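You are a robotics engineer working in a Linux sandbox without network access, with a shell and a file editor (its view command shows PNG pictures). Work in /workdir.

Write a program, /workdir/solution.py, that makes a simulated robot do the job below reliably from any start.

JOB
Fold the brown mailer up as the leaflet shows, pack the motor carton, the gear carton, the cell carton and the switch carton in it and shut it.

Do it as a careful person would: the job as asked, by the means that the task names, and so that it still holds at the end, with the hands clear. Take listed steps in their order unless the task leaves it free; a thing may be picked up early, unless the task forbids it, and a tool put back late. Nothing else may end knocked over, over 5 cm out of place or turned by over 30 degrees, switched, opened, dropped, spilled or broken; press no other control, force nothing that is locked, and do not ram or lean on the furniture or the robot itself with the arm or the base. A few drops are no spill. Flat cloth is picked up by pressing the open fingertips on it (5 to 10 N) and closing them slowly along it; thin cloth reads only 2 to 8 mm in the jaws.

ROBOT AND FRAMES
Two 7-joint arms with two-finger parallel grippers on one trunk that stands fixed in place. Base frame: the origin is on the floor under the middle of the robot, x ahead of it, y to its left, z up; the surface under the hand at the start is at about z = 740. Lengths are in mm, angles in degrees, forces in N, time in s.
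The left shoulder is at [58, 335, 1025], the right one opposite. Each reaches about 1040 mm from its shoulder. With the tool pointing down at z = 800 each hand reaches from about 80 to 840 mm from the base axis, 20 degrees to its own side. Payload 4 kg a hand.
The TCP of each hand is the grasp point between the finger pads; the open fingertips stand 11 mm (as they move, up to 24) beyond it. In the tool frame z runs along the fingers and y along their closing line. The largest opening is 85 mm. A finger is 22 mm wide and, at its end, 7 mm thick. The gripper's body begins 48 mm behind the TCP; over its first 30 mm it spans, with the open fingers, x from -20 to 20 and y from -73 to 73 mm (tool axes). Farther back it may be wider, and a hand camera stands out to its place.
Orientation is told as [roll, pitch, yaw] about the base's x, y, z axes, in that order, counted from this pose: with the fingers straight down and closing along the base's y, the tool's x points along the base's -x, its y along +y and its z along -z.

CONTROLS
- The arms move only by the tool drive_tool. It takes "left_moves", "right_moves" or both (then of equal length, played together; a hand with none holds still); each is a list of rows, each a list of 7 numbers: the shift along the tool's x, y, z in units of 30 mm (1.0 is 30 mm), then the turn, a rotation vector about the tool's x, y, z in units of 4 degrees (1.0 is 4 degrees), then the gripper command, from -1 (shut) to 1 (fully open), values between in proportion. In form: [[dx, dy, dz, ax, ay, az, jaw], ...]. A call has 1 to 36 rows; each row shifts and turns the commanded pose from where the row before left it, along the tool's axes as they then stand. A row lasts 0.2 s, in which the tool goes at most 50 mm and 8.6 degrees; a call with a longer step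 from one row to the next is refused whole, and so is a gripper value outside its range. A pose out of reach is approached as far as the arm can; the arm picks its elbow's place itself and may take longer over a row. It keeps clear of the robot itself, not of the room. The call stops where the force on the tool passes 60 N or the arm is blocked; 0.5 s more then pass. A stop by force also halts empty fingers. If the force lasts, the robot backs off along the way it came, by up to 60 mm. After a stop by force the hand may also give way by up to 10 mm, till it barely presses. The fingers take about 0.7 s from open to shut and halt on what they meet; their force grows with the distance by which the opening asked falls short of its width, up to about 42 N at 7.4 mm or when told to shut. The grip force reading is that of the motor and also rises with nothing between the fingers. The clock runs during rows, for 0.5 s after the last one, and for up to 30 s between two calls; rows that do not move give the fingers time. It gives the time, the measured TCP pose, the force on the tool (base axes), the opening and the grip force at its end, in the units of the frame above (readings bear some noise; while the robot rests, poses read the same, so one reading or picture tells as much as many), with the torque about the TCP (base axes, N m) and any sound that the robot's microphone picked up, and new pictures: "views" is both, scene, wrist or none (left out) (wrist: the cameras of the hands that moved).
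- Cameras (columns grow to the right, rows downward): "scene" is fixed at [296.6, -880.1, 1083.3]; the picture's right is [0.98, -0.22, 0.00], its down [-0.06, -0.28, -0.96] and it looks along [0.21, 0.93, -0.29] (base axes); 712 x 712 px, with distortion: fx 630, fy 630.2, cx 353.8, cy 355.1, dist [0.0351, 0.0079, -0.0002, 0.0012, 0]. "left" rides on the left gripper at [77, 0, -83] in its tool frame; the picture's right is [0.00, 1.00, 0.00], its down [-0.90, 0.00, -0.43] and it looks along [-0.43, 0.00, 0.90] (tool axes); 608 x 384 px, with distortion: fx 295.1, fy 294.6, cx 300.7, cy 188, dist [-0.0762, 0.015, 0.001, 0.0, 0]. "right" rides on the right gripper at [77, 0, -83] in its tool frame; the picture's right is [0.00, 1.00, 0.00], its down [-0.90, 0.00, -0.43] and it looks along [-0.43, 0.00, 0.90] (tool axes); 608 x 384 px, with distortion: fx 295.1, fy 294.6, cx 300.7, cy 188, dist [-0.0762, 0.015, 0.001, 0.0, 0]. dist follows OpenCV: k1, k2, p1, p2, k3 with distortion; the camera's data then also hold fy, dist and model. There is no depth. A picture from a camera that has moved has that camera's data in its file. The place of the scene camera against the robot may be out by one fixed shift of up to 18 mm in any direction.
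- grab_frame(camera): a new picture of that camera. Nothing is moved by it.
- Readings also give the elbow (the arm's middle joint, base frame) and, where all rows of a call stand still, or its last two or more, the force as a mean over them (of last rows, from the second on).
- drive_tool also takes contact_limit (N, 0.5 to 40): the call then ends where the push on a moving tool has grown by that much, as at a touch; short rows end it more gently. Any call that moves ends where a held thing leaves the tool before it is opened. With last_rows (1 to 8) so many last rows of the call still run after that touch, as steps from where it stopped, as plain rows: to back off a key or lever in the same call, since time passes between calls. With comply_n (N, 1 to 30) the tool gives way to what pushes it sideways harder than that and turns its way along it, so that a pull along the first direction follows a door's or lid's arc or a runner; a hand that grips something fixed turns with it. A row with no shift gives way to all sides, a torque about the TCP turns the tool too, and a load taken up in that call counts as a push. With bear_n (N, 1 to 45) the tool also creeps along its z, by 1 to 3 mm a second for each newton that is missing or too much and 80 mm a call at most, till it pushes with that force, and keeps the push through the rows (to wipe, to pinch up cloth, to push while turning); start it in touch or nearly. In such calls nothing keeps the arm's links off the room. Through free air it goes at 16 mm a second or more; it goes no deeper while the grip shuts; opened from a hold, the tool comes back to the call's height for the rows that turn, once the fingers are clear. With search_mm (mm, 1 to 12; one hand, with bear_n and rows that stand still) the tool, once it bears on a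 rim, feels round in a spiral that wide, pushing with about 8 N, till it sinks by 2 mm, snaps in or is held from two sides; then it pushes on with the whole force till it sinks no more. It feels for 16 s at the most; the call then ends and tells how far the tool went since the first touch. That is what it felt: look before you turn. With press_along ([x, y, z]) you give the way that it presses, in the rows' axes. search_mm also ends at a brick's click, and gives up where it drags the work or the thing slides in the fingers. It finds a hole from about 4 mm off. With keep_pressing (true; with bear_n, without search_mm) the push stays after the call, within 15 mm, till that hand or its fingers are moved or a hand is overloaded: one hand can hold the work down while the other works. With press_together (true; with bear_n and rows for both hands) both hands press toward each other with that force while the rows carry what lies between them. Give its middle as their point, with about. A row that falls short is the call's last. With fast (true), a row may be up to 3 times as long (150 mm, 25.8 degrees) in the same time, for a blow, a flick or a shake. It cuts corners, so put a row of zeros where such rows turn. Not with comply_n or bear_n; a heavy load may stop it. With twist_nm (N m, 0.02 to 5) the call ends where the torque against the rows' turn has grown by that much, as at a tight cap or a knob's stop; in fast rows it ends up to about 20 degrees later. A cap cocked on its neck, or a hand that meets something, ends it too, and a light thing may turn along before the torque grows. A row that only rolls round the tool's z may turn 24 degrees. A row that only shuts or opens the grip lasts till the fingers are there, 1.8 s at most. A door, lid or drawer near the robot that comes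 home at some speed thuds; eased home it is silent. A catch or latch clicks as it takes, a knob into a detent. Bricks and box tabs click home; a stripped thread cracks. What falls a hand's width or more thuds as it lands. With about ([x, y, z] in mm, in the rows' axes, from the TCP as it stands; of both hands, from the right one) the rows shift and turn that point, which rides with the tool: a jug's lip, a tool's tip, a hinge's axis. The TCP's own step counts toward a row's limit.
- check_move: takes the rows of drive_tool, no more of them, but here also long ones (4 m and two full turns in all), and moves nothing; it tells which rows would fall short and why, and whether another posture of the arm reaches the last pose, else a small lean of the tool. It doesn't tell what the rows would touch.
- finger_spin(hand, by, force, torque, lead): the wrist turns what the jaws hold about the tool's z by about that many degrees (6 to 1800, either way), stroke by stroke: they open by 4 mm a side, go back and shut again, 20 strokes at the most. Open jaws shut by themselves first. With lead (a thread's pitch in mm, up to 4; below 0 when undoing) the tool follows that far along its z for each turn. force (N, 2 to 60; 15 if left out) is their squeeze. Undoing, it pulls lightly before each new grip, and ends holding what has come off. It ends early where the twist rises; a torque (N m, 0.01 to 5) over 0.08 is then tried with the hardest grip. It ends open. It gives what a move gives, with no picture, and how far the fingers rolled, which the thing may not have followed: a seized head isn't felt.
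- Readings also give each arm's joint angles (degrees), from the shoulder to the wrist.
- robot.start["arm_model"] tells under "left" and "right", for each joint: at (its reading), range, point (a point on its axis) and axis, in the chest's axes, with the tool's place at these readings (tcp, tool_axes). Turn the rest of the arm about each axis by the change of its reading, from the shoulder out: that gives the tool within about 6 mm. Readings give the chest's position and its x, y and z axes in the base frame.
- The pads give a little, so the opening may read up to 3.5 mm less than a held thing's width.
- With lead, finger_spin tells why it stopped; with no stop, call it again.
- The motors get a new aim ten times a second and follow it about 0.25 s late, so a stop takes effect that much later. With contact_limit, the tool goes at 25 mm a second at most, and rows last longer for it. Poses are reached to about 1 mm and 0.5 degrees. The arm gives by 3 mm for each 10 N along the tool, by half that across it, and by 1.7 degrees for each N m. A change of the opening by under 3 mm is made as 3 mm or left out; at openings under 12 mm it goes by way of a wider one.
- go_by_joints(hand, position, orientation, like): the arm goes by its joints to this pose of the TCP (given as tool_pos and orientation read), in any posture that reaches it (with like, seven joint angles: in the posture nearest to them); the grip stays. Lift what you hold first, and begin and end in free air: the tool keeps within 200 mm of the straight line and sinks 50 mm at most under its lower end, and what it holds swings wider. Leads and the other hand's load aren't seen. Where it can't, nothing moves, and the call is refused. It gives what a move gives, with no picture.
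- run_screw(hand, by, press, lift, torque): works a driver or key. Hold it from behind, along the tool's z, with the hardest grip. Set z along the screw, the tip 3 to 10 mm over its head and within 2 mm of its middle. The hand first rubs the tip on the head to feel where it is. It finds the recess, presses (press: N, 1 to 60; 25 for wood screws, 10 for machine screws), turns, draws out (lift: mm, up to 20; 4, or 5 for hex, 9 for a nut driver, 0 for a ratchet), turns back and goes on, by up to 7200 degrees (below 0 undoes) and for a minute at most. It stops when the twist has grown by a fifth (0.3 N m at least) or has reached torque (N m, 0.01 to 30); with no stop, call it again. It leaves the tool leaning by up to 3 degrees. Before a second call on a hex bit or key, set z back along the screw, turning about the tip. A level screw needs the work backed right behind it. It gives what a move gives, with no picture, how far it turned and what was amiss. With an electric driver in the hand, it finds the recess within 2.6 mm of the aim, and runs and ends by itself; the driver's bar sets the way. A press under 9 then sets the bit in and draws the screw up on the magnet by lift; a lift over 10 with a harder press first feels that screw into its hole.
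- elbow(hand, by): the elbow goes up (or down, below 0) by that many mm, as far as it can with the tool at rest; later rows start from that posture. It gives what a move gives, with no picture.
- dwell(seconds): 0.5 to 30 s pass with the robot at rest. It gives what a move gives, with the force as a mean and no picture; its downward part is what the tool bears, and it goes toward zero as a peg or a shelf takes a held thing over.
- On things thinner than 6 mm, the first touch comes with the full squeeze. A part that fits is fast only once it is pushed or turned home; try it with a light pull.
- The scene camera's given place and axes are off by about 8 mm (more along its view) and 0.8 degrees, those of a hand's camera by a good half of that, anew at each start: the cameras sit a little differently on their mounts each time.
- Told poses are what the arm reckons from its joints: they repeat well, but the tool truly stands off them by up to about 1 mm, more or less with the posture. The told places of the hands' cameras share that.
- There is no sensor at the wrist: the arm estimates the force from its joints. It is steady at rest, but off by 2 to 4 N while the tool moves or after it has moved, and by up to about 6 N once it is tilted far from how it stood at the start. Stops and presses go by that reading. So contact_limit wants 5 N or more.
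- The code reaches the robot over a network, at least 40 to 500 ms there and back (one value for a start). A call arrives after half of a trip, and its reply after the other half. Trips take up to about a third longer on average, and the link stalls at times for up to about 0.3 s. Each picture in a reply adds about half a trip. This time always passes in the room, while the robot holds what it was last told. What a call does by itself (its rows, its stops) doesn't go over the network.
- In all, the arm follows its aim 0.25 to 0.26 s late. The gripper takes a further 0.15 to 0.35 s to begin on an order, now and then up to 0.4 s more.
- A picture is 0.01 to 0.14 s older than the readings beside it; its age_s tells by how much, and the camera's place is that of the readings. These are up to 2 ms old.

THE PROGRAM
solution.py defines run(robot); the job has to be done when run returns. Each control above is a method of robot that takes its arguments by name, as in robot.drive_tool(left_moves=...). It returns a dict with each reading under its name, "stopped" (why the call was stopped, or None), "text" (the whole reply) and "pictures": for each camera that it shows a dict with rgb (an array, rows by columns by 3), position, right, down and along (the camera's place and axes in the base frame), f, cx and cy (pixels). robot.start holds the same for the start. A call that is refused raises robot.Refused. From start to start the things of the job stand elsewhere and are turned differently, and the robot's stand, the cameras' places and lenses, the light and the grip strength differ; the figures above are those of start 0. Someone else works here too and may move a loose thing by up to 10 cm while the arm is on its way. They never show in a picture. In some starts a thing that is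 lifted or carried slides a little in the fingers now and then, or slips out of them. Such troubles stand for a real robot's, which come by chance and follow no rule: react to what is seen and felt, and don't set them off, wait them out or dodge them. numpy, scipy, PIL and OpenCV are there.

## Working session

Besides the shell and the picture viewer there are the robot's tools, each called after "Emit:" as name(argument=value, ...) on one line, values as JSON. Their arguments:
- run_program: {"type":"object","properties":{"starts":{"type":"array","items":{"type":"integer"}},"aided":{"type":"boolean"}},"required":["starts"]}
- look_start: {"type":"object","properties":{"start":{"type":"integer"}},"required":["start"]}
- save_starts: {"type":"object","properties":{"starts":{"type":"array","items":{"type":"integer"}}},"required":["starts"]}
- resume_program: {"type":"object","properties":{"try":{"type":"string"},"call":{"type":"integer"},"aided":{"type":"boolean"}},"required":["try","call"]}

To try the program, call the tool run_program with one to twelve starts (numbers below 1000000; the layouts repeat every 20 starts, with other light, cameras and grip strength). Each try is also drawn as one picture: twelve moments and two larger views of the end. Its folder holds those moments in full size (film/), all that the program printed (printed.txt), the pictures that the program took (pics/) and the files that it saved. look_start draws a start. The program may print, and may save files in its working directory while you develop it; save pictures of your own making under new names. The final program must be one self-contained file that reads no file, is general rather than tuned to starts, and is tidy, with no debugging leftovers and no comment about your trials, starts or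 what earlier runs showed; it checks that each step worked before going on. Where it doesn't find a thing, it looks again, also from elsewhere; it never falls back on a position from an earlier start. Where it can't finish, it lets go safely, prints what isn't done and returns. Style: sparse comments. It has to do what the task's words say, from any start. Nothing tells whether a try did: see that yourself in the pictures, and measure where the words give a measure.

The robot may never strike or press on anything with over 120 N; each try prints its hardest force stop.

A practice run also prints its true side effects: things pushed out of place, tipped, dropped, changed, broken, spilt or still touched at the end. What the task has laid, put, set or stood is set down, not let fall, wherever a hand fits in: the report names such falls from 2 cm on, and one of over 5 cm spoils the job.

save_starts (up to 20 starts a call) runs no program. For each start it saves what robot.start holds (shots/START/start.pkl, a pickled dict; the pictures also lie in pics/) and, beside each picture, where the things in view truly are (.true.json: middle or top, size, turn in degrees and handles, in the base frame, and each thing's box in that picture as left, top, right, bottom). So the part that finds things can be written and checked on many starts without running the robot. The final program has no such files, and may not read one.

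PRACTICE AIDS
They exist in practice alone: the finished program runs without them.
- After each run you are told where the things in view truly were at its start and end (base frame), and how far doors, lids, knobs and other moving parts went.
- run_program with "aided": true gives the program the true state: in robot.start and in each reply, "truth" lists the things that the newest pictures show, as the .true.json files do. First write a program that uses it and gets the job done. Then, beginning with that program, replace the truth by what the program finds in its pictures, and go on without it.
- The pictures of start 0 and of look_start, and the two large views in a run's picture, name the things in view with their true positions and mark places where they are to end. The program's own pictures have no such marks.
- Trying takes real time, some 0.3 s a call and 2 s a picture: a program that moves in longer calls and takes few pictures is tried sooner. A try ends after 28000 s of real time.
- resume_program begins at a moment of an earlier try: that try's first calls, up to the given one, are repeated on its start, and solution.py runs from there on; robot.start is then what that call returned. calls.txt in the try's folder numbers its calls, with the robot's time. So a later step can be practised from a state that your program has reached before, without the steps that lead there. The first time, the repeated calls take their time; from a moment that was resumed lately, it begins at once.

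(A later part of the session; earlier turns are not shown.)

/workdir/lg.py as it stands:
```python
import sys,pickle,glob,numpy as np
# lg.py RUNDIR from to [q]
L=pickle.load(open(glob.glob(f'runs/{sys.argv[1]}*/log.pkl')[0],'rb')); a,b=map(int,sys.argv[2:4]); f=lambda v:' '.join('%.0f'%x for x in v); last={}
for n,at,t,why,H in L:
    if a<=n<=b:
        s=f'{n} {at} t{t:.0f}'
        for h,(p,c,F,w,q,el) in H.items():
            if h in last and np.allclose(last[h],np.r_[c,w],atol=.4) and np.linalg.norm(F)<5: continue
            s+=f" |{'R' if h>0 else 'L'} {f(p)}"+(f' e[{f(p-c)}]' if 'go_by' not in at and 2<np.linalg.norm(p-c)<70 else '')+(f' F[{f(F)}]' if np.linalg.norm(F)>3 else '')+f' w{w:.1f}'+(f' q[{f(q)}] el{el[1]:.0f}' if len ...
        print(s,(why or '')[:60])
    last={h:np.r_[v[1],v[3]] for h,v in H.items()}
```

```bash
cd /workdir; sed -n 1,330p st.py
```

```text
# Poses and looks

HINGE, LID, TUCK = A(0, 56.5, 1.4), A(0, 56.5, 59.6), A(0, 56.5, 169.3)
FRONT, BACK = ('wall', -1), ('wall', 1)


def ray(a):
    return A(0, -cs(a)[0], cs(a)[1])


def slope(a):
    return ray(90 - a)


def wall_tool(h, phi, lean=0):
    """Fingers along a front wall that stands at phi, camera to the middle."""
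    return rx(90 - phi) @ ry(h * lean) @ axes((0, 0, -1), (-h, 0, 0))


def side_tool(h, tilt, ahead=0):
    """Camera to the front, wrist leaning to the hand's own side and swung to the front."""
    return rz(-h * ahead) @ ry(h * tilt) @ axes((0, 0, -1), (0, -1, 0))


def parked(h):
    return A(310 * h, -20, 320), wall_tool(h, 90), 0


def park(b, *hands):
    for h in hands:
        b.swing(h, b.home, parked(h))


def lookout(R, aim, far=400):
    return A(*aim) - R @ A(77 - 0.23 * far, 0, 0.97 * far - 83), R, 0


def side_views(b, F, hands=HAND, far=400):
    """Parked hands lean in for a picture each of what lies at F."""
    E = Frame(*F.o[:2], -90)
    b.go({h: E(lookout(wall_tool(h, 90, 30), (20 * h, 10, 30), far)) for h in hands})
    views = [b.view(h) for h in hands]
    b.go({h: b.home(parked(h)) for h in hands})
    return views


def front_views(b, F):
    for h in HAND:
        b.swing(h, Frame(*F.o[:2], -90), lookout(side_tool(h, 0), (120 * h, 0, 0), 430), 6)
    views = [b.view(h) for h in HAND]
    park(b, *HAND)
    return views


def look(b, m):
    if not (m.see(side_views(b, m.F)) or m.see(front_views(b, b.home)) or m.see(side_views(b, b.home, far=480))):
        raise Failed('the mailer is not found in the shape it should have')


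def seek(b, names):
    """Rough frames of these cartons."""
    found = {}
    for u, v in ((0, 0), (0, 130), (0, -110), (-170, 0), (60, 0)):
        b.go({h: b.home(shifted(parked(h), u * h, v, 0)) for h in HAND})
        for view in [b.view(h) for h in HAND]:
            for name in names:
                C = find_carton(view, name)
                if C and (name not in found or C.misfit < found[name].misfit):
                    found[name] = C
        if len(found) == len(names):
            b.go({h: b.home(parked(h)) for h in HAND})
            return found
    raise Failed('not found: the carton of the ' + ', '.join(set(names) - set(found)))


def survey(b):
    """Chooses the place of work between the trays, finds the blank, and learns the cameras' errors from it."""
    park(b, *HAND)
    cartons = seek(b, CARTONS)
    ys = sorted(C.o[1] for C in cartons.values())
    middle = sum(max(zip(ys, ys[1:]), key=np.diff)) / 2
    b.home = Frame(b.home.o[0], np.clip(np.clip(middle, -45, 75), middle - 45, middle + 45), -90)
    m = Mailer(b.home)
    for _ in range(3):
        views = side_views(b, m.F) + front_views(b, m.F)
        m.F = b.home
        m.search(views, 260, 180)
        if m.fit(views, calibrate=True) > 0.7:
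            return m, cartons
        m.F = b.home
        for error in b.camera_error.values():
            error[:] = 0
    raise Failed('the blank is not found')


def press(b, F, h, P, *drag, force=25, via=(0, 0, 40)):
    b.go(h, F(shifted(P, *via), P))
    b.go(h, WAIT * 2 + F(*[shifted(P, u, v, 0) for u, v in drag]) + WAIT,
         bear_n=force, press_along=(-P[1][2]).tolist(), keep_pressing=True)


def on_front(h, phi, w=0, u=58, lean=10):
    return tip(A(h * u, -56.5, 1.4) + 26 * ray(phi), wall_tool(h, phi, lean), w)


def hold_front(b, F, h, phi, *where):
    P = on_front(h, phi, 45 if phi == 90 else 60, *where)
    b.swing(h, F, backed(P, 110), -5)
    b.go(h, F(backed(P, 55)))
    b.go(h, F(P, on_front(h, phi, 0, *where)) + WAIT * 3, v=20)
    b.check_grip(h, 'the front wall', 1.5, 5)


def slide(b, m, h, pose, to):
    """Hand h, which holds the mailer at this pose, moves it over the table to another frame."""
    b.go(h, [E(pose)[0] for E in m.F.toward(to, 5, (0, 0, 0))], v=20, turn=4)
    m.F = to
    return to


def leave_front(b, F, h, phi, *where):
    P = on_front(h, phi, 30 if phi == 90 else 50, *where)
    clear = tip((140 * h, -75, 150), wall_tool(h, 90), 30)
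    b.go(h, F(on_front(h, phi, 0, *where), P) + WAIT * 2 + F(backed(P, 50), backed(P, 70), clear))


# Front and back wall

def on_arc(h, a, phi, sink=0, w=0):
    """Holding the front wall at phi while the floor stands at a about the back crease."""
    return shifted(on_front(h, phi, w, lean=0), *(A(0, 113, 0) + (113 - sink) * ray(a)))


def presser(h, back):
    return tip((30 * h, 98, 9), ry(20 * h) @ rx(-back) @ axes((0, 0, -1), (0, 1, 0)))


def lift_front(b, m, h):
    """The other hand bears on the back wall. Hand h lifts the front edge by friction till the floor stays up,
    then gets a finger under it and pinches the front wall."""
    def edge(a, r, z=0):
        return tip(HINGE + A(h * 32, 0, z) + r * ray(a), wall_tool(h, 85), 60, (0, -1, 0))

    def under(a, r, w):
        return tip(HINGE + A(h * 58, 0, 0) + r * ray(a) - 29 * ray(80), wall_tool(h, 80), w, (0, -1, 0))

    B = presser(-h, 4)
    for _ in range(3):
        F = m.F
        b.go({h: F(edge(0, 178, 130)), -h: F(shifted(B, -45 * h, 0, 120))})
        if not m.see([b.view(g) for g in HAND]):
            raise Failed('the blank is no longer under the hands')
        if m.F.near(F, 8, 3):
            break
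    F = m.F
    b.go({h: F(edge(0, 178, 30)), -h: F(shifted(B, 0, 0, 40))})
    press(b, F, -h, B, (0, -6))
    m.expect({FRONT: 25, BACK: 0})
    b.go(h, F(edge(0, 178, 5), edge(0, 178, -3.2)) + WAIT + F(edge(0, 163, -3.2)) + WAIT, v=9)
    b.go(h, F(*[edge(a, 163 + a / 40, -1) for a in (2, 6, 12, 20, 30, 40, 50, 60, 70, 78)]), v=31)
    b.go(h, F(edge(76, 195), edge(55, 215), shifted(under(22, 196, 85), 0, 0, 50), under(22, 196, 85)))
    b.go(h, F(under(30, 170, 85), under(40, 169, 70), under(50, 169, 48), under(58, 169, 30), under(64, 169, 16),
              on_arc(h, 62, 77)) + WAIT * 3, v=10)
    b.check_grip(h, 'the front wall', 1.5, 5)
    b.go(h, F(on_arc(h, 48, 72), on_arc(h, 32, 68)), v=25)
    b.go(-h, b.by(-h, 0, 0, 30) + b.by(-h, 0, 0, 100) + b.home(shifted(parked(-h), 0, 0, -60)))


def crease_walls(b, m):
    """Carries the blank by its front wall, folds the floor over the back crease and lays it down at home."""
    h = 1 if m.F.yaw > -118 else -1
    if m.angles[FRONT] > 30:
        hold_front(b, m.F, h, 60, 58, 0)
    else:
        lift_front(b, m, h)
    yaw, B, held = -90 - 35 * h, presser(-h, 20), on_arc(h, 32, 68)
    x, y, _ = A(np.clip(m.F.place((0, 60, 0))[0] - 20, 400, 442), b.home.o[1], 0) - rz(yaw) @ A(0, 45, 0)
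    G = Frame(x, y, yaw)

    def arc(*rows):
        return [on_arc(h, *row) for row in rows]

    b.go(h, [E(shifted(held, 0, 0, 40))[0] for E in m.F.toward(G, 7)] + G(held), v=30, turn=6)
    m.F = G
    b.check_grip(h, 'the front wall', 1.5, 5)
    b.swing(-h, G, shifted(presser(-h, 0), -60 * h, 0, 150), 0)
    press(b, G, -h, B)
    b.go(h, G(*arc((48, 72), (60, 76), (70, 80, 1), (78, 86, 2), (86, 92, 4), (93, 96, 6))))
    b.go(-h, b.by(-h, 0, 0, 18) + G(shifted(B, 0, 12, 40), shifted(presser(-h, 0), -110 * h, 20, 170)), v=30)
    b.go(h, G(*arc((102, 100, 6), (112, 105, 6), (122, 110, 5), (131, 115, 3), (139, 119, 1), (146, 122))))
    m.expect({FRONT: 65, BACK: 72, 'lid': 0})
    park(b, -h)
    b.wait(2)
    b.go(h, G(*arc((130, 112), (115, 100, -2), (100, 90, -4), (85, 84, -4), (70, 80, -2), (55, 78), (40, 78), (25, 80))))
    b.go(h, [E(on_arc(h, 25, 80, -8))[0] for E in G.toward(b.home, 5, (0, 0, 0))]
         + b.home(*arc((25, 80), (12, 84), (0, 90), (0, 108))), v=30, turn=6)
    m.F = b.home
    b.check_grip(h, 'the front wall', 1.5, 5)
    b.wait(4)
    leave_front(b, b.home, h, 76)
    park(b, h)


# Ears and side walls

def ear_path(h, e):
    way = []
    for t in np.linspace(0, 145, 9):
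        c, s = cs(t)
        n, R = A(h * s, e * c, 0), side_tool(h, 45, 8 + 17 * t / 145 if e > 0 else 0)
        reach = max(-n @ R @ (x, y, z) for x in (-11, 11) for y, z in ((-7, 0), (7, 0), (-13, -6), (13, -6)))
        way.append(tip(A(85 * h, 56.5 * e, 24) + 36 * A(h * c, -e * s, 0) + (1.4 + reach) * n, R))
    return way


def fold_ears(b, F, h):
    P, Q = ear_path(h, 1), ear_path(h, -1)
    b.swing(h, F, shifted(P[0], 70 * h, 10, 130), 6)
    b.go(h, F(shifted(P[0], 55 * h, 16, 20), shifted(P[0], 35 * h, 16, 0), shifted(P[0], 0, 14, 0)))
    b.go(h, F(*P) + WAIT * 3, v=15)
    b.go(h, F(shifted(P[-1], 25 * h, -5, 10), shifted(P[-1], 75 * h, -25, 45),
              shifted(Q[0], 35 * h, -14, 45), shifted(Q[0], 0, -12, 0)))
    b.go(h, F(*Q) + WAIT * 3, v=15)
    b.go(h, F(shifted(Q[-1], 25 * h, 5, 10), shifted(Q[-1], 75 * h, 5, 50), shifted(Q[-1], 130 * h, 20, 105)))


def under_side(h, *rows):
    return [tip((h * u, 0, z), side_tool(h, tilt), w, (-h, 0, 0)) for u, z, tilt, w in rows]


def crease_side(b, m, h):
    """Hand h folds its side's ears in, gets under the side while the other lifts the box, and creases it."""
    where = 16, 15
    hold = on_front(-h, 80, 0, *where)
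    hold_front(b, m.F, -h, 76, *where)
    F = slide(b, m, -h, on_front(-h, 93, 0, *where), b.home)
    m.expect({('ear', 1, h): 75, ('ear', -1, h): 80})
    fold_ears(b, F, h)
    m.expect({('outer', h): 42})
    lifted = shifted(turned(hold, ry(-5 * h), (0, 0, 0)), 0, 0, 42)
    b.go({-h: F(hold, lifted), h: F(*under_side(h, (232, 130, 42, 0)))})
    b.go(h, F(*under_side(h, (228, 32, 42, 0), (222, 21, 42, 0), (192, 18, 45, 0))))
    b.go({-h: F(shifted(hold, 0, 0, 20), shifted(hold, 0, 0, -1)),
          h: F(*under_side(h, (188, 24, 47, 0), (174, 36, 51, 0)))}, v=8)
    b.go(h, F(*under_side(h, (152, 57, 55, 0), (130, 70, 56, 0), (106, 74, 58, 0), (81, 72, 59, 0))) + WAIT * 18, v=12)
    b.go(h, F(*under_side(h, (130, 68, 56, 0), (165, 52, 55, 0), (215, 57, 50, 0), (235, 140, 45, 0))))
    leave_front(b, F, -h, 76, *where)
    park(b, *HAND)


def on_side(h, u=85, z=22, w=0):
    return tip((h * u, 10, z), axes((0, *cs(-55)), (0, 1, 0)), w)


def leave_side(b, F, h, P):
    b.go(h, F(P) + WAIT * 2 + F(shifted(P, 0, -25, 75), shifted(P, 70 * h, -50, 130)))


def lock_frame(b, h):
    """Where hand h can roll its side without its wrist's limit driving its elbow at the other arm."""
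    x, y, _ = b.home.o
    return Frame(x, max(y - 50, -45) if h > 0 else y + 10, 12 * h - 90)


SQUARE = [88, 64]


def square(b, m, h):
    """Hand h drags the back wall upright by its ear and bears on both ears; the other clamps the far ears' tips."""
    hold_front(b, m.F, -h, 76)
    F = slide(b, m, -h, on_front(-h, SQUARE[0]), lock_frame(b, h))
    P = tip((92 * h, 53 - SQUARE[1] / 2, 66), wall_tool(h, 90, 6), SQUARE[1])
    b.swing(h, F, shifted(P, 40 * h, -20, 110), -5)
    b.go(h, F(shifted(P, -32 * h, -8, 50)))
    press(b, F, h, P, (-4 * h, -8), (-7 * h, -17), (-7 * h, -27), (-7 * h, -23), force=14, via=(-32 * h, -2, 2))
    b.go(h, WAIT * 5, bear_n=20, press_along=(-P[1][2]).tolist(), keep_pressing=True)
    P = on_front(-h, 90, 50)
    b.go(-h, F(P) + WAIT * 2 + F(shifted(backed(P, 45), 0, -10, 0), shifted(backed(P, 80), -60 * h, -20, 30)))
    P = on_side(-h, 88, w=34)
    b.swing(-h, F, shifted(P, -30 * h, -50, 130), -5)
    b.go(-h, F(shifted(P, 0, -25, 70), P))
    b.go(-h, F(on_side(-h, w=20), on_side(-h)) + WAIT * 3, v=5)
    b.go(h, b.by(h, 0, 0, 20) + b.by(h, *F.M @ (60 * h, -30, 100)))
    b.check_grip(-h, 'the pair of ears', 1.5, 7)


def roll(b, m, h):
    """Raises the outer wall, rolls the inner one over the ears between the open jaws, and snaps its tabs home."""
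    def over(tilt, w, u=92, z=30):
        return tip((h * u, 0, z), side_tool(h, tilt), w, (h, 0, 0))

    def deep(z, tilt, w):
        return tip(A(h * 90, 0, z + 36) + 36 * side_tool(h, tilt)[:, 2], side_tool(h, tilt), w, (h, 0, 0))

    F, z = m.F, np.clip(122 * cs(m.angles['outer', h])[1] - 20, 18, 40)
    m.expect({('outer', h): 90, ('top', h): 86, ('inner', h): 94})
    b.swing(h, F, under_side(h, (228, 150, 45, 0))[0], 6)
    b.go(h, F(*under_side(h, (228, z + 20, 46, 0), (212, z + 2, 46, 0), (186, z, 47, 0), (174, 38, 51, 0))))
    b.go(h, F(*under_side(h, (152, 57, 55, 0), (130, 72, 56, 22), (110, 80, 58, 42), (88, 82, 59, 50))) + WAIT, v=10)
    b.go(h, F(over(58, 50), over(47, 50), over(38, 46), over(30, 42), over(22, 37), over(12, 33)) + WAIT * 5
         + F(over(2, 27), over(-2, 31, 91, 14)), v=10, turn=4)
    b.go(h, F(deep(15, 1, 23), deep(17, 2, 15)) + WAIT * 2, v=2)
    clicks = b.clicks
    b.go(h, F(deep(16, -5, 15), deep(15, -8, 15), deep(14, -11, 15), deep(13, -14, 15), deep(12, -16, 15)), turn=0.8)
    for z, tilt in ((12, -16), (10, -12), (8, -10), (13, -16), (9, -12)):
        if b.clicks < clicks + 2:
            b.go(h, F(deep(z, tilt, 15)) + WAIT * 10, turn=0.8)
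    P = tip((h * 84.7, 0, 16), side_tool(h, 0), 40)
    b.go(h, F(deep(12, -10, 30), P, shifted(P, 0, 0, 65)))
    P = tip((h * 84.7, 0, 67), side_tool(h, 0))
    b.go(h, F(shifted(P, 0, 0, 15)) + WAIT * 2)
    press(b, F, h, P, force=20)
    b.go(h, F(shifted(P, 0, 0, 20), shifted(P, 90 * h, -30, 110)))


def lock_first(b, m, h):
    square(b, m, h)
    m.expect({FRONT: 89, BACK: 89, ('ear', 1, h): 90, ('ear', -1, h): 90})
    roll(b, m, h)
    leave_side(b, m.F, -h, on_side(-h, 87, w=28))
    park(b, *HAND)


def lock_second(b, m, h):
    P, held = on_side(-h, 84.7, 17, 45), on_side(-h, 84.7, 17)
    b.swing(-h, m.F, shifted(P, -30 * h, -50, 120), -15)
    b.go(-h, m.F(shifted(P, 0, -25, 60), P, held) + WAIT * 2, v=20)
    b.check_grip(-h, 'the finished side', 7, 12)
```

```bash
cd /workdir; sed -n 331,600p st.py; cat dev.py; cat t.py
```

```text
    slide(b, m, -h, held, lock_frame(b, h))
    m.expect({('ear', 1, h): 90, ('ear', -1, h): 90})
    roll(b, m, h)
    leave_side(b, slide(b, m, -h, held, b.home), -h, on_side(-h, 84.7, 17, 40))
    park(b, *HAND)


# Cartons

SLOTS = dict(motor=(-22, 21, -32), gear=(22, 24, 32), cell=(0, -27, 0), switch=(0, 22, 0))  # set down at, pushed by


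def grip_frame(C, F, h, across):
    """Of the carton's two frames in which the jaws close along x, the one that suits the arm and clears the lid."""
    shoulder = A(58, -335 * h, C.o[2])
    radial = np.degrees(np.arctan2(*(C.o - shoulder)[1::-1])) - 90
    least = (h * (radial - C.yaw - 90 * across) + 10) % 180 - 10

    def rated(turn):
        K = Frame(*C.o[:2], radial - h * turn, C.o[2])
        reach = np.linalg.norm(K.place((0, -106 * across, 0)) - shoulder)
        u, v, _ = F.local(K.place((0, -120, 0)))
        return max(abs(reach - 490) - 150, 0) + max(abs(turn - 112) - 97, 0) / 4 + 300 * (abs(u) < 160 and -85 < v < 105), K

    return min(rated(least), rated(least + 180), key=lambda pair: pair[0])[1]


def inside(m, C):
    return C is not None and (np.abs(m.F.local(C.o)[:2]) < (72, 48)).all()


def packed(b, m, name):
    return any(inside(m, find_carton(view, name)) for view in b.views)


def pack(b, m, name, seen):
    """Picks a carton up, sets it down in its slot and pushes it aside to leave room for the fingers next time."""
    C = seen.pop(name, None) or seek(b, [name])[name]
    if inside(m, C):
        return
    h, across = 1 if C.o[1] < m.F.o[1] else -1, name != 'cell'
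    (u, v, push), R = SLOTS[name], rx(20 * across) @ side_tool(h, 0)

    def grasp(x, y, z, gap=None):
        return shifted(tip((0, 2 * across, 7 + across), R, w), x, y, z, w=0 if gap is None else w + gap)

    def behind(gap, z):
        return tip((u - np.sign(push) * (w / 2 + 13 + gap), v + 2, z), R)

    def carry(way):
        b.go(h, way, v=35)
        b.check_grip(h, f'the {name} carton', w - 4, w + 3)

    K, w = grip_frame(C, m.F, h, across), C.size[across]
    b.swing(h, K, grasp(0, 0, 120), 6)
    for z in (120, 40, 40, 40):
        b.go(h, K(grasp(0, 0, z, 26)))
        C, before = find_carton(b.view(h), name), K
        if C:
            K, w = Frame(*C.o[:2], K.yaw + (C.yaw + 90 * across - K.yaw + 90) % 180 - 90, C.o[2]), C.size[across]
        if not C or not K.near(before, 40, 30):
            raise Failed('it is no longer under the hand')
        if z < 100 and K.near(before, 5, 5):
            break
    b.go(h, K(grasp(0, 0, 35, 26)))
    if not b.go(h, K(grasp(0, 0, 0, 26)), contact_limit=10):
        raise Failed('the fingers touched something')
    carry(K(grasp(0, 0, 0)) + WAIT * 4)
    side = Frame(*m.F.place((280 * h, -10, 0))[:2], m.F.yaw - 20 * h)
    way = [E(grasp(0, 0, 45))[0] for E in K.toward(side, 5, (0, 0, 0))]
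    try:
        carry(way)
        if not m.see(side_views(b, m.F, [-h])):
            raise Failed('the box is not found')
        F = m.F
        carry(F(grasp(200 * h, -10, 82)))
        carry(F(grasp(u, -10, 82), grasp(u, v, 72)))
        b.go(h, F(grasp(u, v, 2)), contact_limit=10)
        height = F.local(b.measured(h)[0])[2] - grasp(0, 0, 0)[0][2]
        if height > 30:
            b.go(h, F(grasp(u, v, 90), grasp(u, -10, 90), grasp(200 * h, -10, 90)))
            raise Failed('it does not go down')
    except Failed:
        if b.width(h) > 10:
            b.go(h, b.by(h, 0, 0, 10) + way[::-1], v=35)
            b.go(h, K(grasp(0, 0, -4)), contact_limit=10)
        raise
    b.go(h, F(grasp(u, v, max(height, 2.5), 5)) + WAIT * 4 + F(grasp(u, v, height + 24, 5)), v=12)
    if push and height < 10:
        b.go(h, F(behind(5, C.size[2] + 20)) + WAIT * 2 + F(behind(5, 11)), v=15)
        b.go(h, F(behind(-abs(push), 11), behind(3 - abs(push), 14)), v=7)
    b.go(h, b.by(h, 0, 0, 40) + F(grasp(u / 2, 0, 125)))
    b.view(h)
    b.go(h, side(grasp(0, 0, 150)))
    park(b, h)


# Lid

def on_wing(h, a, w=0):
    return turned(tip((106 * h, 56.5, 128), wall_tool(h, 90, 25), w), rz(-h * a), (77.2 * h, 56.5, 0))


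def take_wing(b, F, h):
    P = on_wing(h, 0, 50)
    b.swing(h, F, shifted(backed(P, 100), 0, -10, 0), -5)
    b.go(h, F(backed(P, 60), P, on_wing(h, 0)) + WAIT * 3, v=20)
    b.check_grip(h, 'the wing', 1.5, 5)


def crease_tuck(b, m):
    def bent(a, w=0):
        return turned(shifted(P, 0, 0, 0, w=w), rx(a), TUCK)

    F, P = m.F, tip((48, 56.5, 194), wall_tool(1, 90, 86) @ rz(180))
    b.swing(1, F, shifted(backed(P, 90), 0, 0, 20), -5)
    b.go(1, F(backed(P, 55, 50), backed(P, 0, 50), P) + WAIT * 3, v=20)
    b.check_grip(1, 'the tuck flap', 1.5, 5)
    m.expect({'tuck': 30})
    b.go(1, F(*[bent(a) for a in range(15, 91, 15)]) + WAIT * 5, turn=6)
    Q = bent(40, 30)
    b.go(1, F(bent(65), bent(42), Q) + WAIT * 2 + F(backed(Q, 60), shifted(backed(Q, 100), 0, 20, 30)), turn=6)


def crease_flaps(b, m):
    """Bends the tuck flap while the front wall is held, then each wing while the other one is held."""
    hold_front(b, m.F, -1, 90)
    F = slide(b, m, -1, on_front(-1, 90), b.home)
    crease_tuck(b, m)
    take_wing(b, F, 1)
    leave_front(b, F, -1, 90)
    take_wing(b, F, -1)
    for h in HAND:
        m.expect({('wing', h): 60})
        b.go(h, F(*[on_wing(h, a) for a in range(15, 121, 15)]) + WAIT * 7, turn=6)
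        b.go(h, F(*[on_wing(h, a) for a in (100, 80, 60)]))
    for h in HAND:
        P = on_wing(h, 60, 26)
        b.go(h, F(P) + WAIT * 2 + F(backed(P, 60), shifted(backed(P, 70), 90 * h, 20, 10)), v=25)
    park(b, *HAND)


def astride(h, lid, out, r, off=0):
    """Open jaws over the edge between the lid and a wing: the inner fingertip bears on the lid, r from its crease."""
    lead = min(45, 82 - lid)
    p = LID + r * slope(lid) + (1.4 + 11 * cs(lead)[1] + off) * slope(lid - 90) + A(h * (52.6 + out), 0, 0)
    return tip(p, rx(lid + lead - 90) @ side_tool(h, 42) @ rz(180), 35, (-h, 0, 0))


def wings_in(b, m):
    """Both hands squeeze the wings in at their roots and lower the lid till the side walls hold them."""
    def both(*rows):
        return {h: F(*[astride(h, *row) for row in rows]) for h in HAND}

    F = m.F
    for h in HAND:
        b.swing(h, F, shifted(astride(h, 15, 70, 100, 50), 0, 0, 50), 6)
    b.go(both((0, 50, 100, 12), (0, 16, 100, 4)))
    b.go(both((0, 8, 99, 2), (0, -6, 98, 1), (0, -6, 95)), v=4)
    m.expect({'lid': 46, ('wing', 1): 88, ('wing', -1): 88})
    b.go(both((10, -6, 94), (20, -6, 94), (33, -6, 94), (42, -6, 93), (50, -5, 91), (60, -1, 91), (70, 1, 92)), v=8)
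    b.wait(6)
    b.go(both((66, 3, 94), (55, 6, 94), (45, 10, 94), (45, 70, 94, 50)), v=12)
    b.go({h: b.by(h, *F.M @ (60 * h, 0, 60)) for h in HAND})
    park(b, *HAND)


CURL = ((52, 30, 34, 5), (54, 45, 33, 5), (54, 60, 33, 6), (54, 80, 32, 8), (54, 100, 31, 10), (54, 116, 30, 12),
        (59, 116, 28, 12), (64, 116, 26, 12), (68, 112, 23, 12), (73, 105, 19, 12))


def tuck_in(b, m):
    """The left hand backs the box; the right one curls the tuck flap behind the front wall and presses the lid home."""
    def fork(lid, tuck, r, tilt):
        p = LID + 109.7 * slope(lid) + r * slope(lid + tuck) + 1.4 * slope(lid + tuck - 90)
        return tip(p, wall_tool(1, 90 - tilt) @ rz(180), 45, (0, -1, 0))

    F, B, P = m.F, tip((0, 65.5, 42), rx(-20) @ wall_tool(-1, 90, 25) @ rz(180)), fork(50, 25, 34, 5)
    b.swing(-1, F, shifted(B, -40, 30, 110), 6)
    b.go(-1, F(shifted(B, 0, 22, 40), shifted(B, 0, 15, 0), B), v=25)
    b.swing(1, F, shifted(P, 0, 0, 80), -5)
    if m.angles['lid'] < 68:
        b.go(1, F(shifted(P, 0, 0, 30)))
        b.go(1, F(*[fork(*row) for row in CURL]), v=6)
        b.go(1, b.by(1, *F.M @ (0, -10, 10)) + b.by(1, 0, 0, 60))
    m.expect({'lid': 89, 'tuck': 91})
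    P = tip((0, -35, 58), wall_tool(1, 90) @ rz(180))
    b.go(1, F(shifted(P, 0, 0, 75), shifted(P, 0, 0, 45)) + WAIT * 2)
    b.go(1, F(P), contact_limit=20)
    b.wait(4)
    b.go({1: b.by(1, 0, 0, 60) + b.by(1, *F.M @ (120, 0, 130)), -1: F(shifted(B, 0, 15, 0), shifted(B, -90, 30, 130))})
    park(b, *HAND)


def shut(b, m):
    """A lid that stands a little open shows only from low at the side."""
    b.swing(1, m.F, lookout(wall_tool(1, 90, 72), (0, -10, 50), 320), -5)
    b.view(1)
    park(b, 1)
    return m.see(b.views) and m.angles['lid'] > 84 and m.angles['tuck'] > 80


# The job

def withdraw(b):
    """Lets go with both hands and parks them, as far as they will go."""
    def loosen(h):
        w = min(b.width(h) + 20, 85)
        b.go(h, b.by(h, 0, 0, 0, w=w) + WAIT * 3 + [backed(b.pose[h], 50, w)], v=20)

    def rise(h):
        b.go(h, b.by(h, 0, 0, max(TABLE + 300 - b.pose[h][0][2], 0)))

    b.sync(HAND)
    for move in (loosen, rise, lambda h: park(b, h)):
        for h in HAND:
            with suppress(Failed):
                move(h)


def step(b, m, what, action, done, tries=3):
    """Repeats an action till the look after it shows it done."""
    for _ in range(tries):
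        try:
            action()
        except Failed as why:
            print(f'{what}: {why}')
            withdraw(b)
        look(b, m)
        if done():
            return
    raise Failed('it did not work')


def plan(b, m, seen):
    """The steps of the job: what each is, its action, and its test."""
    def past(least, *creases):
        return lambda: all(m.angles[crease] > least for crease in creases)

    def locked(h):
        if m.angles['outer', h] > 83:
            m.expect({('outer', h): 90, ('top', h): 86, ('inner', h): 94, FRONT: 89.5, BACK: 89.5,
                      ('ear', 1, h): 90, ('ear', -1, h): 90}, loose=False)
            return True

    yield 'raising the front and back walls', partial(crease_walls, b, m), past(48, FRONT, BACK)
    for h in (-1, 1):
        yield f'folding the {HAND[h]} ears in', partial(crease_side, b, m, h), past(30, ('outer', h), ('ear', 1, h), ('ear', -1, h))
    for h, lock in ((1, lock_first), (-1, lock_second)):
        yield f'locking the {HAND[h]} side', partial(lock, b, m, h), partial(locked, h)
    for name in CARTONS:
        yield f'packing the {name} carton', partial(pack, b, m, name, seen), partial(packed, b, m, name), 5
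    yield 'bending the flaps', partial(crease_flaps, b, m), past(40, ('wing', 1), ('wing', -1))
    yield 'putting the wings in', partial(wings_in, b, m), lambda: past(33, 'lid')() and past(75, ('wing', 1), ('wing', -1))()
    yield 'shutting the lid', partial(tuck_in, b, m), partial(shut, b, m)


def run(robot):
    b, todo = Bot(robot), [('the whole job',)]
    try:
        m, seen = survey(b)
        todo = list(plan(b, m, seen))
        while todo:
            step(b, m, *todo[0])
            del todo[0]
        print('The mailer is folded, packed and shut.')
    except Failed as why:
        withdraw(b)
        print(f'Not done ({why}):', ', '.join(what for what, *_ in todo))


# ---- dev only ----
import pickle, sys, time
np.set_printoptions(precision=1, suppress=True, linewidth=200)
USE_TRUTH, TRIES, STOP_AFTER = False, None, None
_print = print
def print(*a):
    with open('dev.txt', 'a') as f: _print(*a, file=f)
    if not str(a[0]).startswith((' ', '#')) or str(a[0]).startswith('  p'): _print(*a)
T, DEV = {}, dict(calls=0, n=0, stage='survey', fresh=set())
NAMES = {FRONT: 'front wall', BACK: 'back wall', 'lid': 'lid', 'tuck': 'tuck flap'}
for _h, _s in HAND.items():
    NAMES.update({('wing', _h): _s + ' lid wing', ('ear', 1, _h): _s + ' back ear', ('ear', -1, _h): _s + ' front ear', ('outer', _h): _s + ' outer wall', ('top', _h): _s + ' wall top', ('inner', _h): _s + ' inner wall'})
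def short(k): return ''.join(w[0] for w in NAMES[k].split())
def things(r):
    t = r.get('truth')
    return {x['name'].replace('brown mailer ', ''): x for x in (t['things'] if isinstance(t, dict) else t or [])}
def where():
    f = sys._getframe(2)
    while f.f_code.co_name in ('call', 'send', 'go', '_ngo', 'swing', 'view', '_view', 'wait', 'press', '<listcomp>', 'park', 'side_views'): f = f.f_back
    return '%s:%d' % (f.f_code.co_name, f.f_lineno)
_call, _oview, _see, _fit, _step, _find = Bot.call, Bot.view, Mailer.see, Mailer.fit, step, find_carton
def _ncall(b, control, **k):
    DEV['calls'] += 1; DEV['b'] = b
    b.last = {k_: v for k_, v in b.last.items() if k_ != 'truth'}
    r = _call(b, control, **k); T.update(things(r))
    heard = re.findall('heard.*', r['text'])
    if heard: print('  SOUND', DEV['calls'], where(), heard)
    if r['stopped'] and 'left the tool' not in r['stopped']: print('  STOP', DEV['calls'], where(), r['stopped'][:80])
    if control != 'grab_frame': DEV.setdefault('log', []).append((DEV['calls'], where(), r['clock'], r['stopped'], {h: (b.measured(h)[0], b.pose[h][0], r[HAND[h] + '_ft_force'], b.width(h), r[HAND[h] + '_joint angles'], r[HAND[h] + '_elbow']) for h in HAND}))
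    return r
Bot.call = _ncall
def _view(b, h):
    v = _oview(b, h); DEV['n'] += 1; v.truth = things(b.last); v.name = 'v%03d' % DEV['n']
    pickle.dump(dict(picture={k: x for k, x in v.picture.items() if k != 'rgb'}, h=h, hands=[(*b.measured(g), b.width(g)) for g in HAND], truth=v.truth, stage=DEV['stage'], at=where(), call=DEV['calls'], error=v.error.copy()), open(v.name + '.pkl', 'wb'))
    cv2.imwrite(v.name + '.png', v.rgb[..., ::-1])
    return v
Bot.view = _view
def _nfit(m, views, calibrate=False):
    DEV['agree'] = _fit(m, views, calibrate)
    if calibrate: report(m, views, None)
    return DEV['agree']
Mailer.fit = _nfit
def report(m, views, before):
    t = {k: x for v in views for k, x in v.truth.items()}; M = t.get('brown mailer'); out = ''
    pickle.dump(dict(views=[v.name for v in views], before=before, stage=DEV['stage']), open('s%s.pkl' % views[0].name[1:], 'wb'))
    if M:
        yaw = m.F.yaw + (M['yaw'] - m.F.yaw + 180) % 360 - 180
        out = 'err %s %.1f tilt %s' % (m.F.o[:2] - M['centre'][:2], m.F.yaw - yaw, M.get('tilt'))
    print(' ', views[0].name, '%.0f %.0f %.1f' % (*m.F.o[:2], m.F.yaw), 'ag %.2f' % DEV['agree'], out, ' '.join('%s=%.0f' % (short(k), m.angles[k]) + ('/%.0f' % t[NAMES[k]]['now'] if NAMES[k] in t else '') for k in m.loose))
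    if M and USE_TRUTH and (DEV['agree'] < 0.6 or not m.F.near(Frame(*M['centre'][:2], yaw), 2.5, 1.5)):
        print('   (truth used)'); m.F = Frame(*M['centre'][:2], yaw)
    if M and USE_TRUTH and before:
        m.angles.update({k: t[NAMES[k]]['now'] for k in m.loose if NAMES[k] in t}); return True
def _nsee(m, views):
    before = (m.F.o, m.F.yaw, dict(m.angles), list(m.loose))
    ok = _see(m, views)
    return report(m, views, before) or ok
Mailer.see = _nsee
def find_carton(view, name, *a, **k):
    C = _find(view, name, *a, **k); t = getattr(view, 'truth', {}).get(name + ' carton')
    if (C or t) and DEV['stage'] != 'survey':
        print(' ', view.name, name, *([C.o[:2].round(), 'mf %.1f' % C.misfit + 'S' * (C.size[2] > C.size[1])] if C else ['none']), *([C.o[:2] - t['centre'][:2], round((C.yaw - t['yaw'] + 90) % 180 - 90)] if t and C else []))
    return C
class Enough(Exception): pass
def step(b, m, what, action, done, tries=3):
    DEV['k'] = DEV.get('k', 0) + 1
    if DEV['k'] < RESUME.get('k', 0): return
    if DEV['k'] == RESUME.get('k'):
        m.F, m.angles, m.loose = Frame(*RESUME['F']), defaultdict(float, RESUME['angles']), RESUME['loose']
    DEV['stage'] = action.func.__name__ + ''.join(str(a) for a in action.args[2:3])
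    pickle.dump(dict(k=DEV['k'], call=DEV['calls'], clock=b.last['clock'], hand=b.last['right_tool_pos'], F=(*map(float, m.F.o[:2]), float(m.F.yaw)), angles={k: float(v) for k, v in m.angles.items()}, loose=m.loose, home=float(b.home.o[1]), errors={h: e.tolist() for h, e in b.camera_error.items()},
                     cartons={k: (*map(float, C.o[:2]), float(C.yaw), 744, C.size, 1) for k, C in DEV['cartons'].items()}, arm={k: b.robot.start[k] for k in ('arm_model', 'chest position')}), open('state%02d.pkl' % DEV['k'], 'wb'))
    print('#%d' % DEV['k'], DEV['stage'], 'call', DEV['calls'], 't', b.last['clock'])
    _step(b, m, what, action, done, TRIES or tries)
    if action.func.__name__ == 'pack' and T: print('  ', *['%s %s %d' % (k, m.F.local(T[k + ' carton']['centre']).round(), T[k + ' carton']['yaw']) for k in CARTONS if k + ' carton' in T and np.abs(m.F.local(T[k + ' carton']['centre'])).max() < 150])
    if DEV['k'] == STOP_AFTER: raise Enough
_survey, _run, RESUME = survey, run, {}
def survey(b):
    if RESUME:
        b.home = Frame(b.home.o[0], RESUME['home'], -90); DEV['calls'] = RESUME['call']; DEV['n'] = 500
        for h in HAND: b.camera_error[h][:] = RESUME['errors'][h]
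        out = Mailer(Frame(*RESUME['F'])), {k: Carton(*v[:4], CARTONS[k], 1) for k, v in RESUME['cartons'].items()}
    else:
        out = _survey(b); print('  home', b.home.o[1].round(), *b.camera_error.values())
    DEV['cartons'] = dict(out[1])
    return out
PEEK, RESUMES, _go = (), [], Bot.go
def peek(b, tag='', cameras=('scene', 'left', 'right')):
    t = {}
    for c in cameras:
        r = b.call('grab_frame', camera=c); t.update(things(r)); DEV['p'] = DEV.get('p', 0) + (c == cameras[0])
        cv2.imwrite('p%02d%s.png' % (DEV['p'], c[0]), r['pictures'][c]['rgb'][..., ::-1])
    M = t.get('brown mailer', {})
    print('  p%02d' % DEV['p'], tag, *[('%s=%.1f' if k in (FRONT, BACK) else '%s=%.0f') % (short(k), t[n]['now']) for k, n in NAMES.items() if n in t and abs(t[n]['now']) > 4], M.get('centre'), M.get('yaw'), M.get('tilt') or '',
          *['%s w%.1f F%s' % (HAND[h][0], b.width(h), np.round(b.last[HAND[h] + '_ft_force']).astype(int)) for h in HAND])
def _ngo(b, *a, **k):
    r = _go(b, *a, **k); f = sys._getframe(1)
    if f.f_code.co_name in PEEK: peek(b, '%s:%d' % (f.f_code.co_name, f.f_lineno))
    return r
Bot.go = _ngo
def run(robot):
    if RESUMES: RESUME.update(min(RESUMES, key=lambda s: abs(s['clock'] - robot.start['clock']) + np.linalg.norm(s['hand'] - robot.start['right_tool_pos'])))
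    for k, v in RESUME.get('arm', {}).items(): robot.start.setdefault(k, v)
    try: _run(robot)
    except Enough: pass
    finally:
        _print('end t', DEV['b'].last['clock'], 'calls', DEV['calls'], 'clicks', DEV['b'].clicks); pickle.dump(DEV['log'], open('log.pkl', 'wb'))
_square = square
def square(b, m, h):
    SQUARE[:] = ((88, 64), (88, 70), (86.5, 64))[int(abs(b.robot.start['right_tool_pos'][0]) * 10) % 3]
    _square(b, m, h)
    peek(b, 'square %s' % SQUARE)
```

```bash
cd /workdir; grep -v "^  v" runs/046_start53/dev.txt | cut -c1-220; echo; grep -A14 "^#2\|^#3\|^#4" runs/046_start53/dev.txt | cut -c1-220 | head -60; echo; grep -A14 "^#6" runs/046_start55/dev.txt | cut -c1-200
```

```text
  home 3.0 [ 3.9  1.8  5.6 -0.1 -0.5 -0.4] [ 5.5  5.  -1.4  0.2 -0.2 -0.1]
#1 crease_walls call 16 t 31.9
#2 crease_side-1 call 46 t 109.6
#3 crease_side1 call 68 t 183.0
  STOP 97 fold_ears:698 stopped in row 12 (right hand): the arm was blocked; the commanded pose is now t
#4 lock_first1 call 135 t 407.2
  p01 square [88, 64] fw=90.8 bw=89.1 lbe=90 lfe=90 low=39 [485.0, -45.0, 742.0] -78.0  r w64.0 F[0 0 0] l w2.8 F[-1  1  0]
  SOUND 159 roll:782 ['heard: click, click']
#5 lock_second-1 call 171 t 516.8
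  SOUND 180 roll:782 ['heard: click, click']
#6 packmotor call 193 t 605.4
   motor [-52.  12.  14.] 1
#7 packgear call 219 t 654.1
   motor [-52.  12.  14.] 1 gear [53. 19. 13.] 0
#8 packcell call 245 t 701.0
   motor [-52.  13.  14.] 1 gear [53. 19. 13.] 0 cell [ -1. -28.  12.] -89
#9 packswitch call 269 t 742.5
   motor [-52.  13.  14.] 1 gear [54. 19. 13.] 0 cell [ -1. -28.  12.] -89 switch [ 1. 18. 12.] 0
#10 crease_flaps call 293 t 787.6
#11 wings_in call 318 t 870.1
#12 tuck_in call 332 t 912.2
The mailer is folded, packed and shut.

#2 crease_side-1 call 46 t 109.6
  v011 486 6 -89.8 ag 0.71 err [0.  0.6] 0.2 tilt 0 fw=61 bw=72 l=-3/-0 lbe=76/70 lfe=83/76 low=43/49
#3 crease_side1 call 68 t 183.0
  v013 486 -0 -89.8 ag 0.73 err [ 0.  -0.4] 0.2 tilt 0 fw=63 bw=71 l=-0/-0 lbe=80 lfe=83 low=29 rbe=85/72 rfe=87/77 row=24
  STOP 97 fold_ears:698 stopped in row 12 (right hand): the arm was blocked; the commanded pose is now t
  v015 491 5 -88.8 ag 0.64 err [-0.3  0.3] 0.2 tilt 0 fw=63 bw=64 l=-0/-1 lbe=73/68 lfe=83 low=27 rbe=84/72 rfe=87 row=21
  v017 486 2 -90.3 ag 0.70 err [-0.4 -0.2] -0.3 tilt 0 fw=63 bw=67 l=-1/-1 lbe=71/67 lfe=82 low=29 rbe=83/73 rfe=91 row=31
#4 lock_first1 call 135 t 407.2
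  p01 square [88, 64] fw=90.8 bw=89.1 lbe=90 lfe=90 low=39 [485.0, -45.0, 742.0] -78.0  r w64.0 F[0 0 0] l w2.8 F[-1  1  0]
  SOUND 159 roll:782 ['heard: click, click']
  v019 484 -43 -77.8 ag 0.89 err [ 0.5 -0.2] 0.2 tilt 0 l=-0/-1 lbe=71/84 lfe=81 low=31 fw=92 bw=88 rbe=84 rfe=85 row=91/90 rwt=85/86 riw=94/93
#5 lock_second-1 call 171 t 516.8
  SOUND 180 roll:782 ['heard: click, click']
  v021 485 6 -89.4 ag 0.95 err [ 1.2 -0.2] 0.6 tilt 0 l=-1/-1 lbe=82 lfe=90 low=90/90 lwt=84/89 liw=94/90
#6 packmotor call 193 t 605.4
  v023 motor [375. 433.] mf 0.4 [-3.8  0.4] 0
  v024 motor [373. 433.] mf 0.4 [-5.9 -0.4] 1
  v025 485 5 -89.9 ag 0.97 err [ 1.4 -0.5] 0.1 tilt 0 l=-1
  v027 485 6 -89.4 ag 0.94 err [ 1.1 -0.3] 0.6 tilt 0 l=-1/-1
  v026 motor [502.  61.] mf 0.5 [4.9 2.5] -2
   motor [-52.  12.  14.] 1
#7 packgear call 219 t 654.1

#6 packmotor call 148 t 442.4
  v019 motor [562. 457.] mf 0.3 [0.6 0.8] -1
  v020 motor [563. 458.] mf 0.2 [1.6 1.5] 0
packing the motor carton: the motor carton is not in the left hand
  v021 486 79 -90.2 ag 0.97 err [0.8 0.1] -0.2 tilt 0 l=-2/-1
  v020 motor [563. 458.] mf 0.2 [1.6 1.5] 0
  v021 motor none
  v022 motor none
  v023 motor none
  v024 motor [520. 412.] mf 0.6 [0.1 1.3] -1
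  v025 motor [522. 412.] mf 0.6 [2.5 1.1] 2
  v026 motor [524. 414.] mf 0.8 [4.2 3. ] 1
  v027 486 79 -90.4 ag 0.96 err [ 1.1 -0. ] -0.4 tilt 0 l=-2/-1
  v029 486 79 -90.2 ag 0.97 err [0.6 0.2] -0.2 tilt 0 l=-2/-1
  v028 motor [504. 131.] mf 0.5 [ 0.8 -0.2] -1
```

```bash
cd /workdir; python3 lg.py runs/046_start53 68 92 | cut -c1-230; ls runs/046_start53 | head -80 | tr '\n' ' '; ls runs/046_start53/film; for s in 51 52 53 55 56 57 58 59 66 67; do echo $s; grep -A1 "^#[23] " runs/046_start$s/dev.txt | grep "^  v" | cut -c1-200; done
```

```text
calls.txt dev.txt film film.png log.pkl p01l.png p01r.png p01s.png pics printed.txt s003.pkl s007.pkl s009.pkl s011.pkl s013.pkl s015.pkl s017.pkl s019.pkl s021.pkl s025.pkl s027.pkl s031.pkl s033.pkl s037.pkl s039.pkl s043.pkl s045.pkl s047.pkl s049.pkl s051.pkl solution.py state01.pkl state02.pkl state03.pkl state04.pkl state05.pkl state06.pkl state07.pkl state08.pkl state09.pkl state10.pkl state11.pkl state12.pkl v001.pkl v001.png v002.pkl v002.png v003.pkl v003.png v004.pkl v004.png v005.pkl v005.png v006.pkl v006.png v007.pkl v007.png v008.pkl v008.png v009.pkl v009.png v010.pkl v010.png v011.pkl v011.png v012.pkl v012.png v013.pkl v013.png v014.pkl v014.png v015.pkl v015.png v016.pkl v016.png v017.pkl v017.png v018.pkl v018.png v019.pkl 00_0s.png
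01_42s.png
02_69s.png
03_115s.png
04_167s.png
05_249s.png
06_313s.png
07_444s.png
08_588s.png
09_773s.png
10_862s.png
11_999s.png
51
  v011 486 -29 -90.5 ag 0.87 err [-0.3  1.2] -0.5 tilt 0 fw=59 bw=71 l=-3/-0 lbe=75/70 lfe=76/74 low=46/49
  v013 486 -29 -90.3 ag 0.91 err [-1.1  0.1] -0.3 tilt 0 fw=60 bw=72 l=-3/-0 lbe=67/69 lfe=74 low=38 rbe=71/71 rfe=81 row=44
52
  v011 486 50 -89.9 ag 0.92 err [0.5 1.5] 0.1 tilt 0 fw=59 bw=71 l=-4/-0 lbe=69/69 lfe=75/74 low=50/48
  v013 488 48 -89.4 ag 0.93 err [0.8 0.7] 0.6 tilt 0 fw=59 bw=71 l=-4/-0 lbe=64/68 lfe=73 low=44 rbe=70/70 rfe=80 row=47
53
  v011 486 6 -89.8 ag 0.71 err [0.  0.6] 0.2 tilt 0 fw=61 bw=72 l=-3/-0 lbe=76/70 lfe=83/76 low=43/49
  v013 486 -0 -89.8 ag 0.73 err [ 0.  -0.4] 0.2 tilt 0 fw=63 bw=71 l=-0/-0 lbe=80 lfe=83 low=29 rbe=85/72 rfe=87/77 row=24
55
  v011 486 77 -90.5 ag 0.90 err [0.1 1. ] -0.5 tilt 0 fw=60 bw=71 l=-3/-0 lbe=77/70 lfe=82/76 low=46/49
  v013 486 78 -90.8 ag 0.88 err [0.3 1.2] 0.2 tilt 0 fw=61 bw=71 l=-2/-0 lbe=78/69 lfe=81 low=37 rbe=72/70 rfe=76 row=36
56
  v011 486 44 -89.9 ag 0.94 err [ 1.6 -0.5] 0.1 tilt 0 fw=59 bw=72 l=-4/-0 lbe=69/70 lfe=75/75 low=49/49
  v013 486 43 -89.5 ag 0.91 err [ 1.  -0.9] 0.5 tilt 0 fw=60 bw=71 l=-3/-0 lbe=67/69 lfe=73 low=41 rbe=77/70 rfe=81 row=40
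57
  v011 485 50 -89.5 ag 0.91 err [-0.8  0.6] 0.5 tilt 0 fw=60 bw=72 l=-4/0 lbe=67/70 lfe=76/76 low=48/49
  v013 486 48 -89.3 ag 0.91 err [-0.1 -0.2] 0.7 tilt 0 fw=60 bw=71 l=-4/-0 lbe=65/69 lfe=76 low=41 rbe=71/70 rfe=80 row=42
58
  v011 486 -45 -90.1 ag 0.95 err [0.3 0.2] -0.1 tilt 0 fw=59 bw=71 l=-4/-0 lbe=67/70 lfe=73/75 low=49/49
  v013 487 -45 -89.8 ag 0.95 err [0.2 0.4] 0.2 tilt 0 fw=59 bw=72 l=-4/-0 lbe=64/68 lfe=72 low=42 rbe=74/70 rfe=81 row=43
59
  v015 486 -45 -90.1 ag 0.78 err [-0.2  1.5] -0.1 tilt 0 fw=60 bw=71 l=-2/-0 lbe=77/69 lfe=81/74 low=45/48
  v017 485 -46 -90.0 ag 0.75 err [-1.  1.] -0.0 tilt 0 fw=62 bw=69 l=-0/-0 lbe=75/67 lfe=80 low=32 rbe=73/69 rfe=83 row=33
66
  v011 487 76 -89.8 ag 0.96 err [1.8 1. ] 0.2 tilt 0 fw=59 bw=71 l=-4/-0 lbe=68/68 lfe=75/74 low=48/47
  v013 487 74 -90.2 ag 0.96 err [1.  1.1] -0.2 tilt 0 fw=59 bw=71 l=-5/-0 lbe=65/68 lfe=75 low=46 rbe=66/70 rfe=77 row=46
67
  v011 485 -40 -89.6 ag 0.93 err [0.  0.2] 0.4 tilt 0 fw=60 bw=73 l=-3/-0 lbe=71/71 lfe=76/75 low=47/49
  v013 485 -43 -90.2 ag 0.93 err [-0.1  0.5] -0.2 tilt 0 fw=60 bw=72 l=-3/-0 lbe=70/71 lfe=75 low=42 rbe=73/71 rfe=79 row=40Traceback (most recent call last):
  File "/workdir/lg.py", line 3, in <module>
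    L=pickle.load(open(glob.glob(f'runs/{sys.argv[1]}*/log.pkl')[0],'rb')); a,b=map(int,sys.argv[2:4]); f=lambda v:' '.join('%.0f'%x for x in v); last={}
                       ~~~~~~~~~~~~~~~~~~~~~~~~~~~~~~~~~~~~~~~~~^^^
IndexError: list index out of range
```

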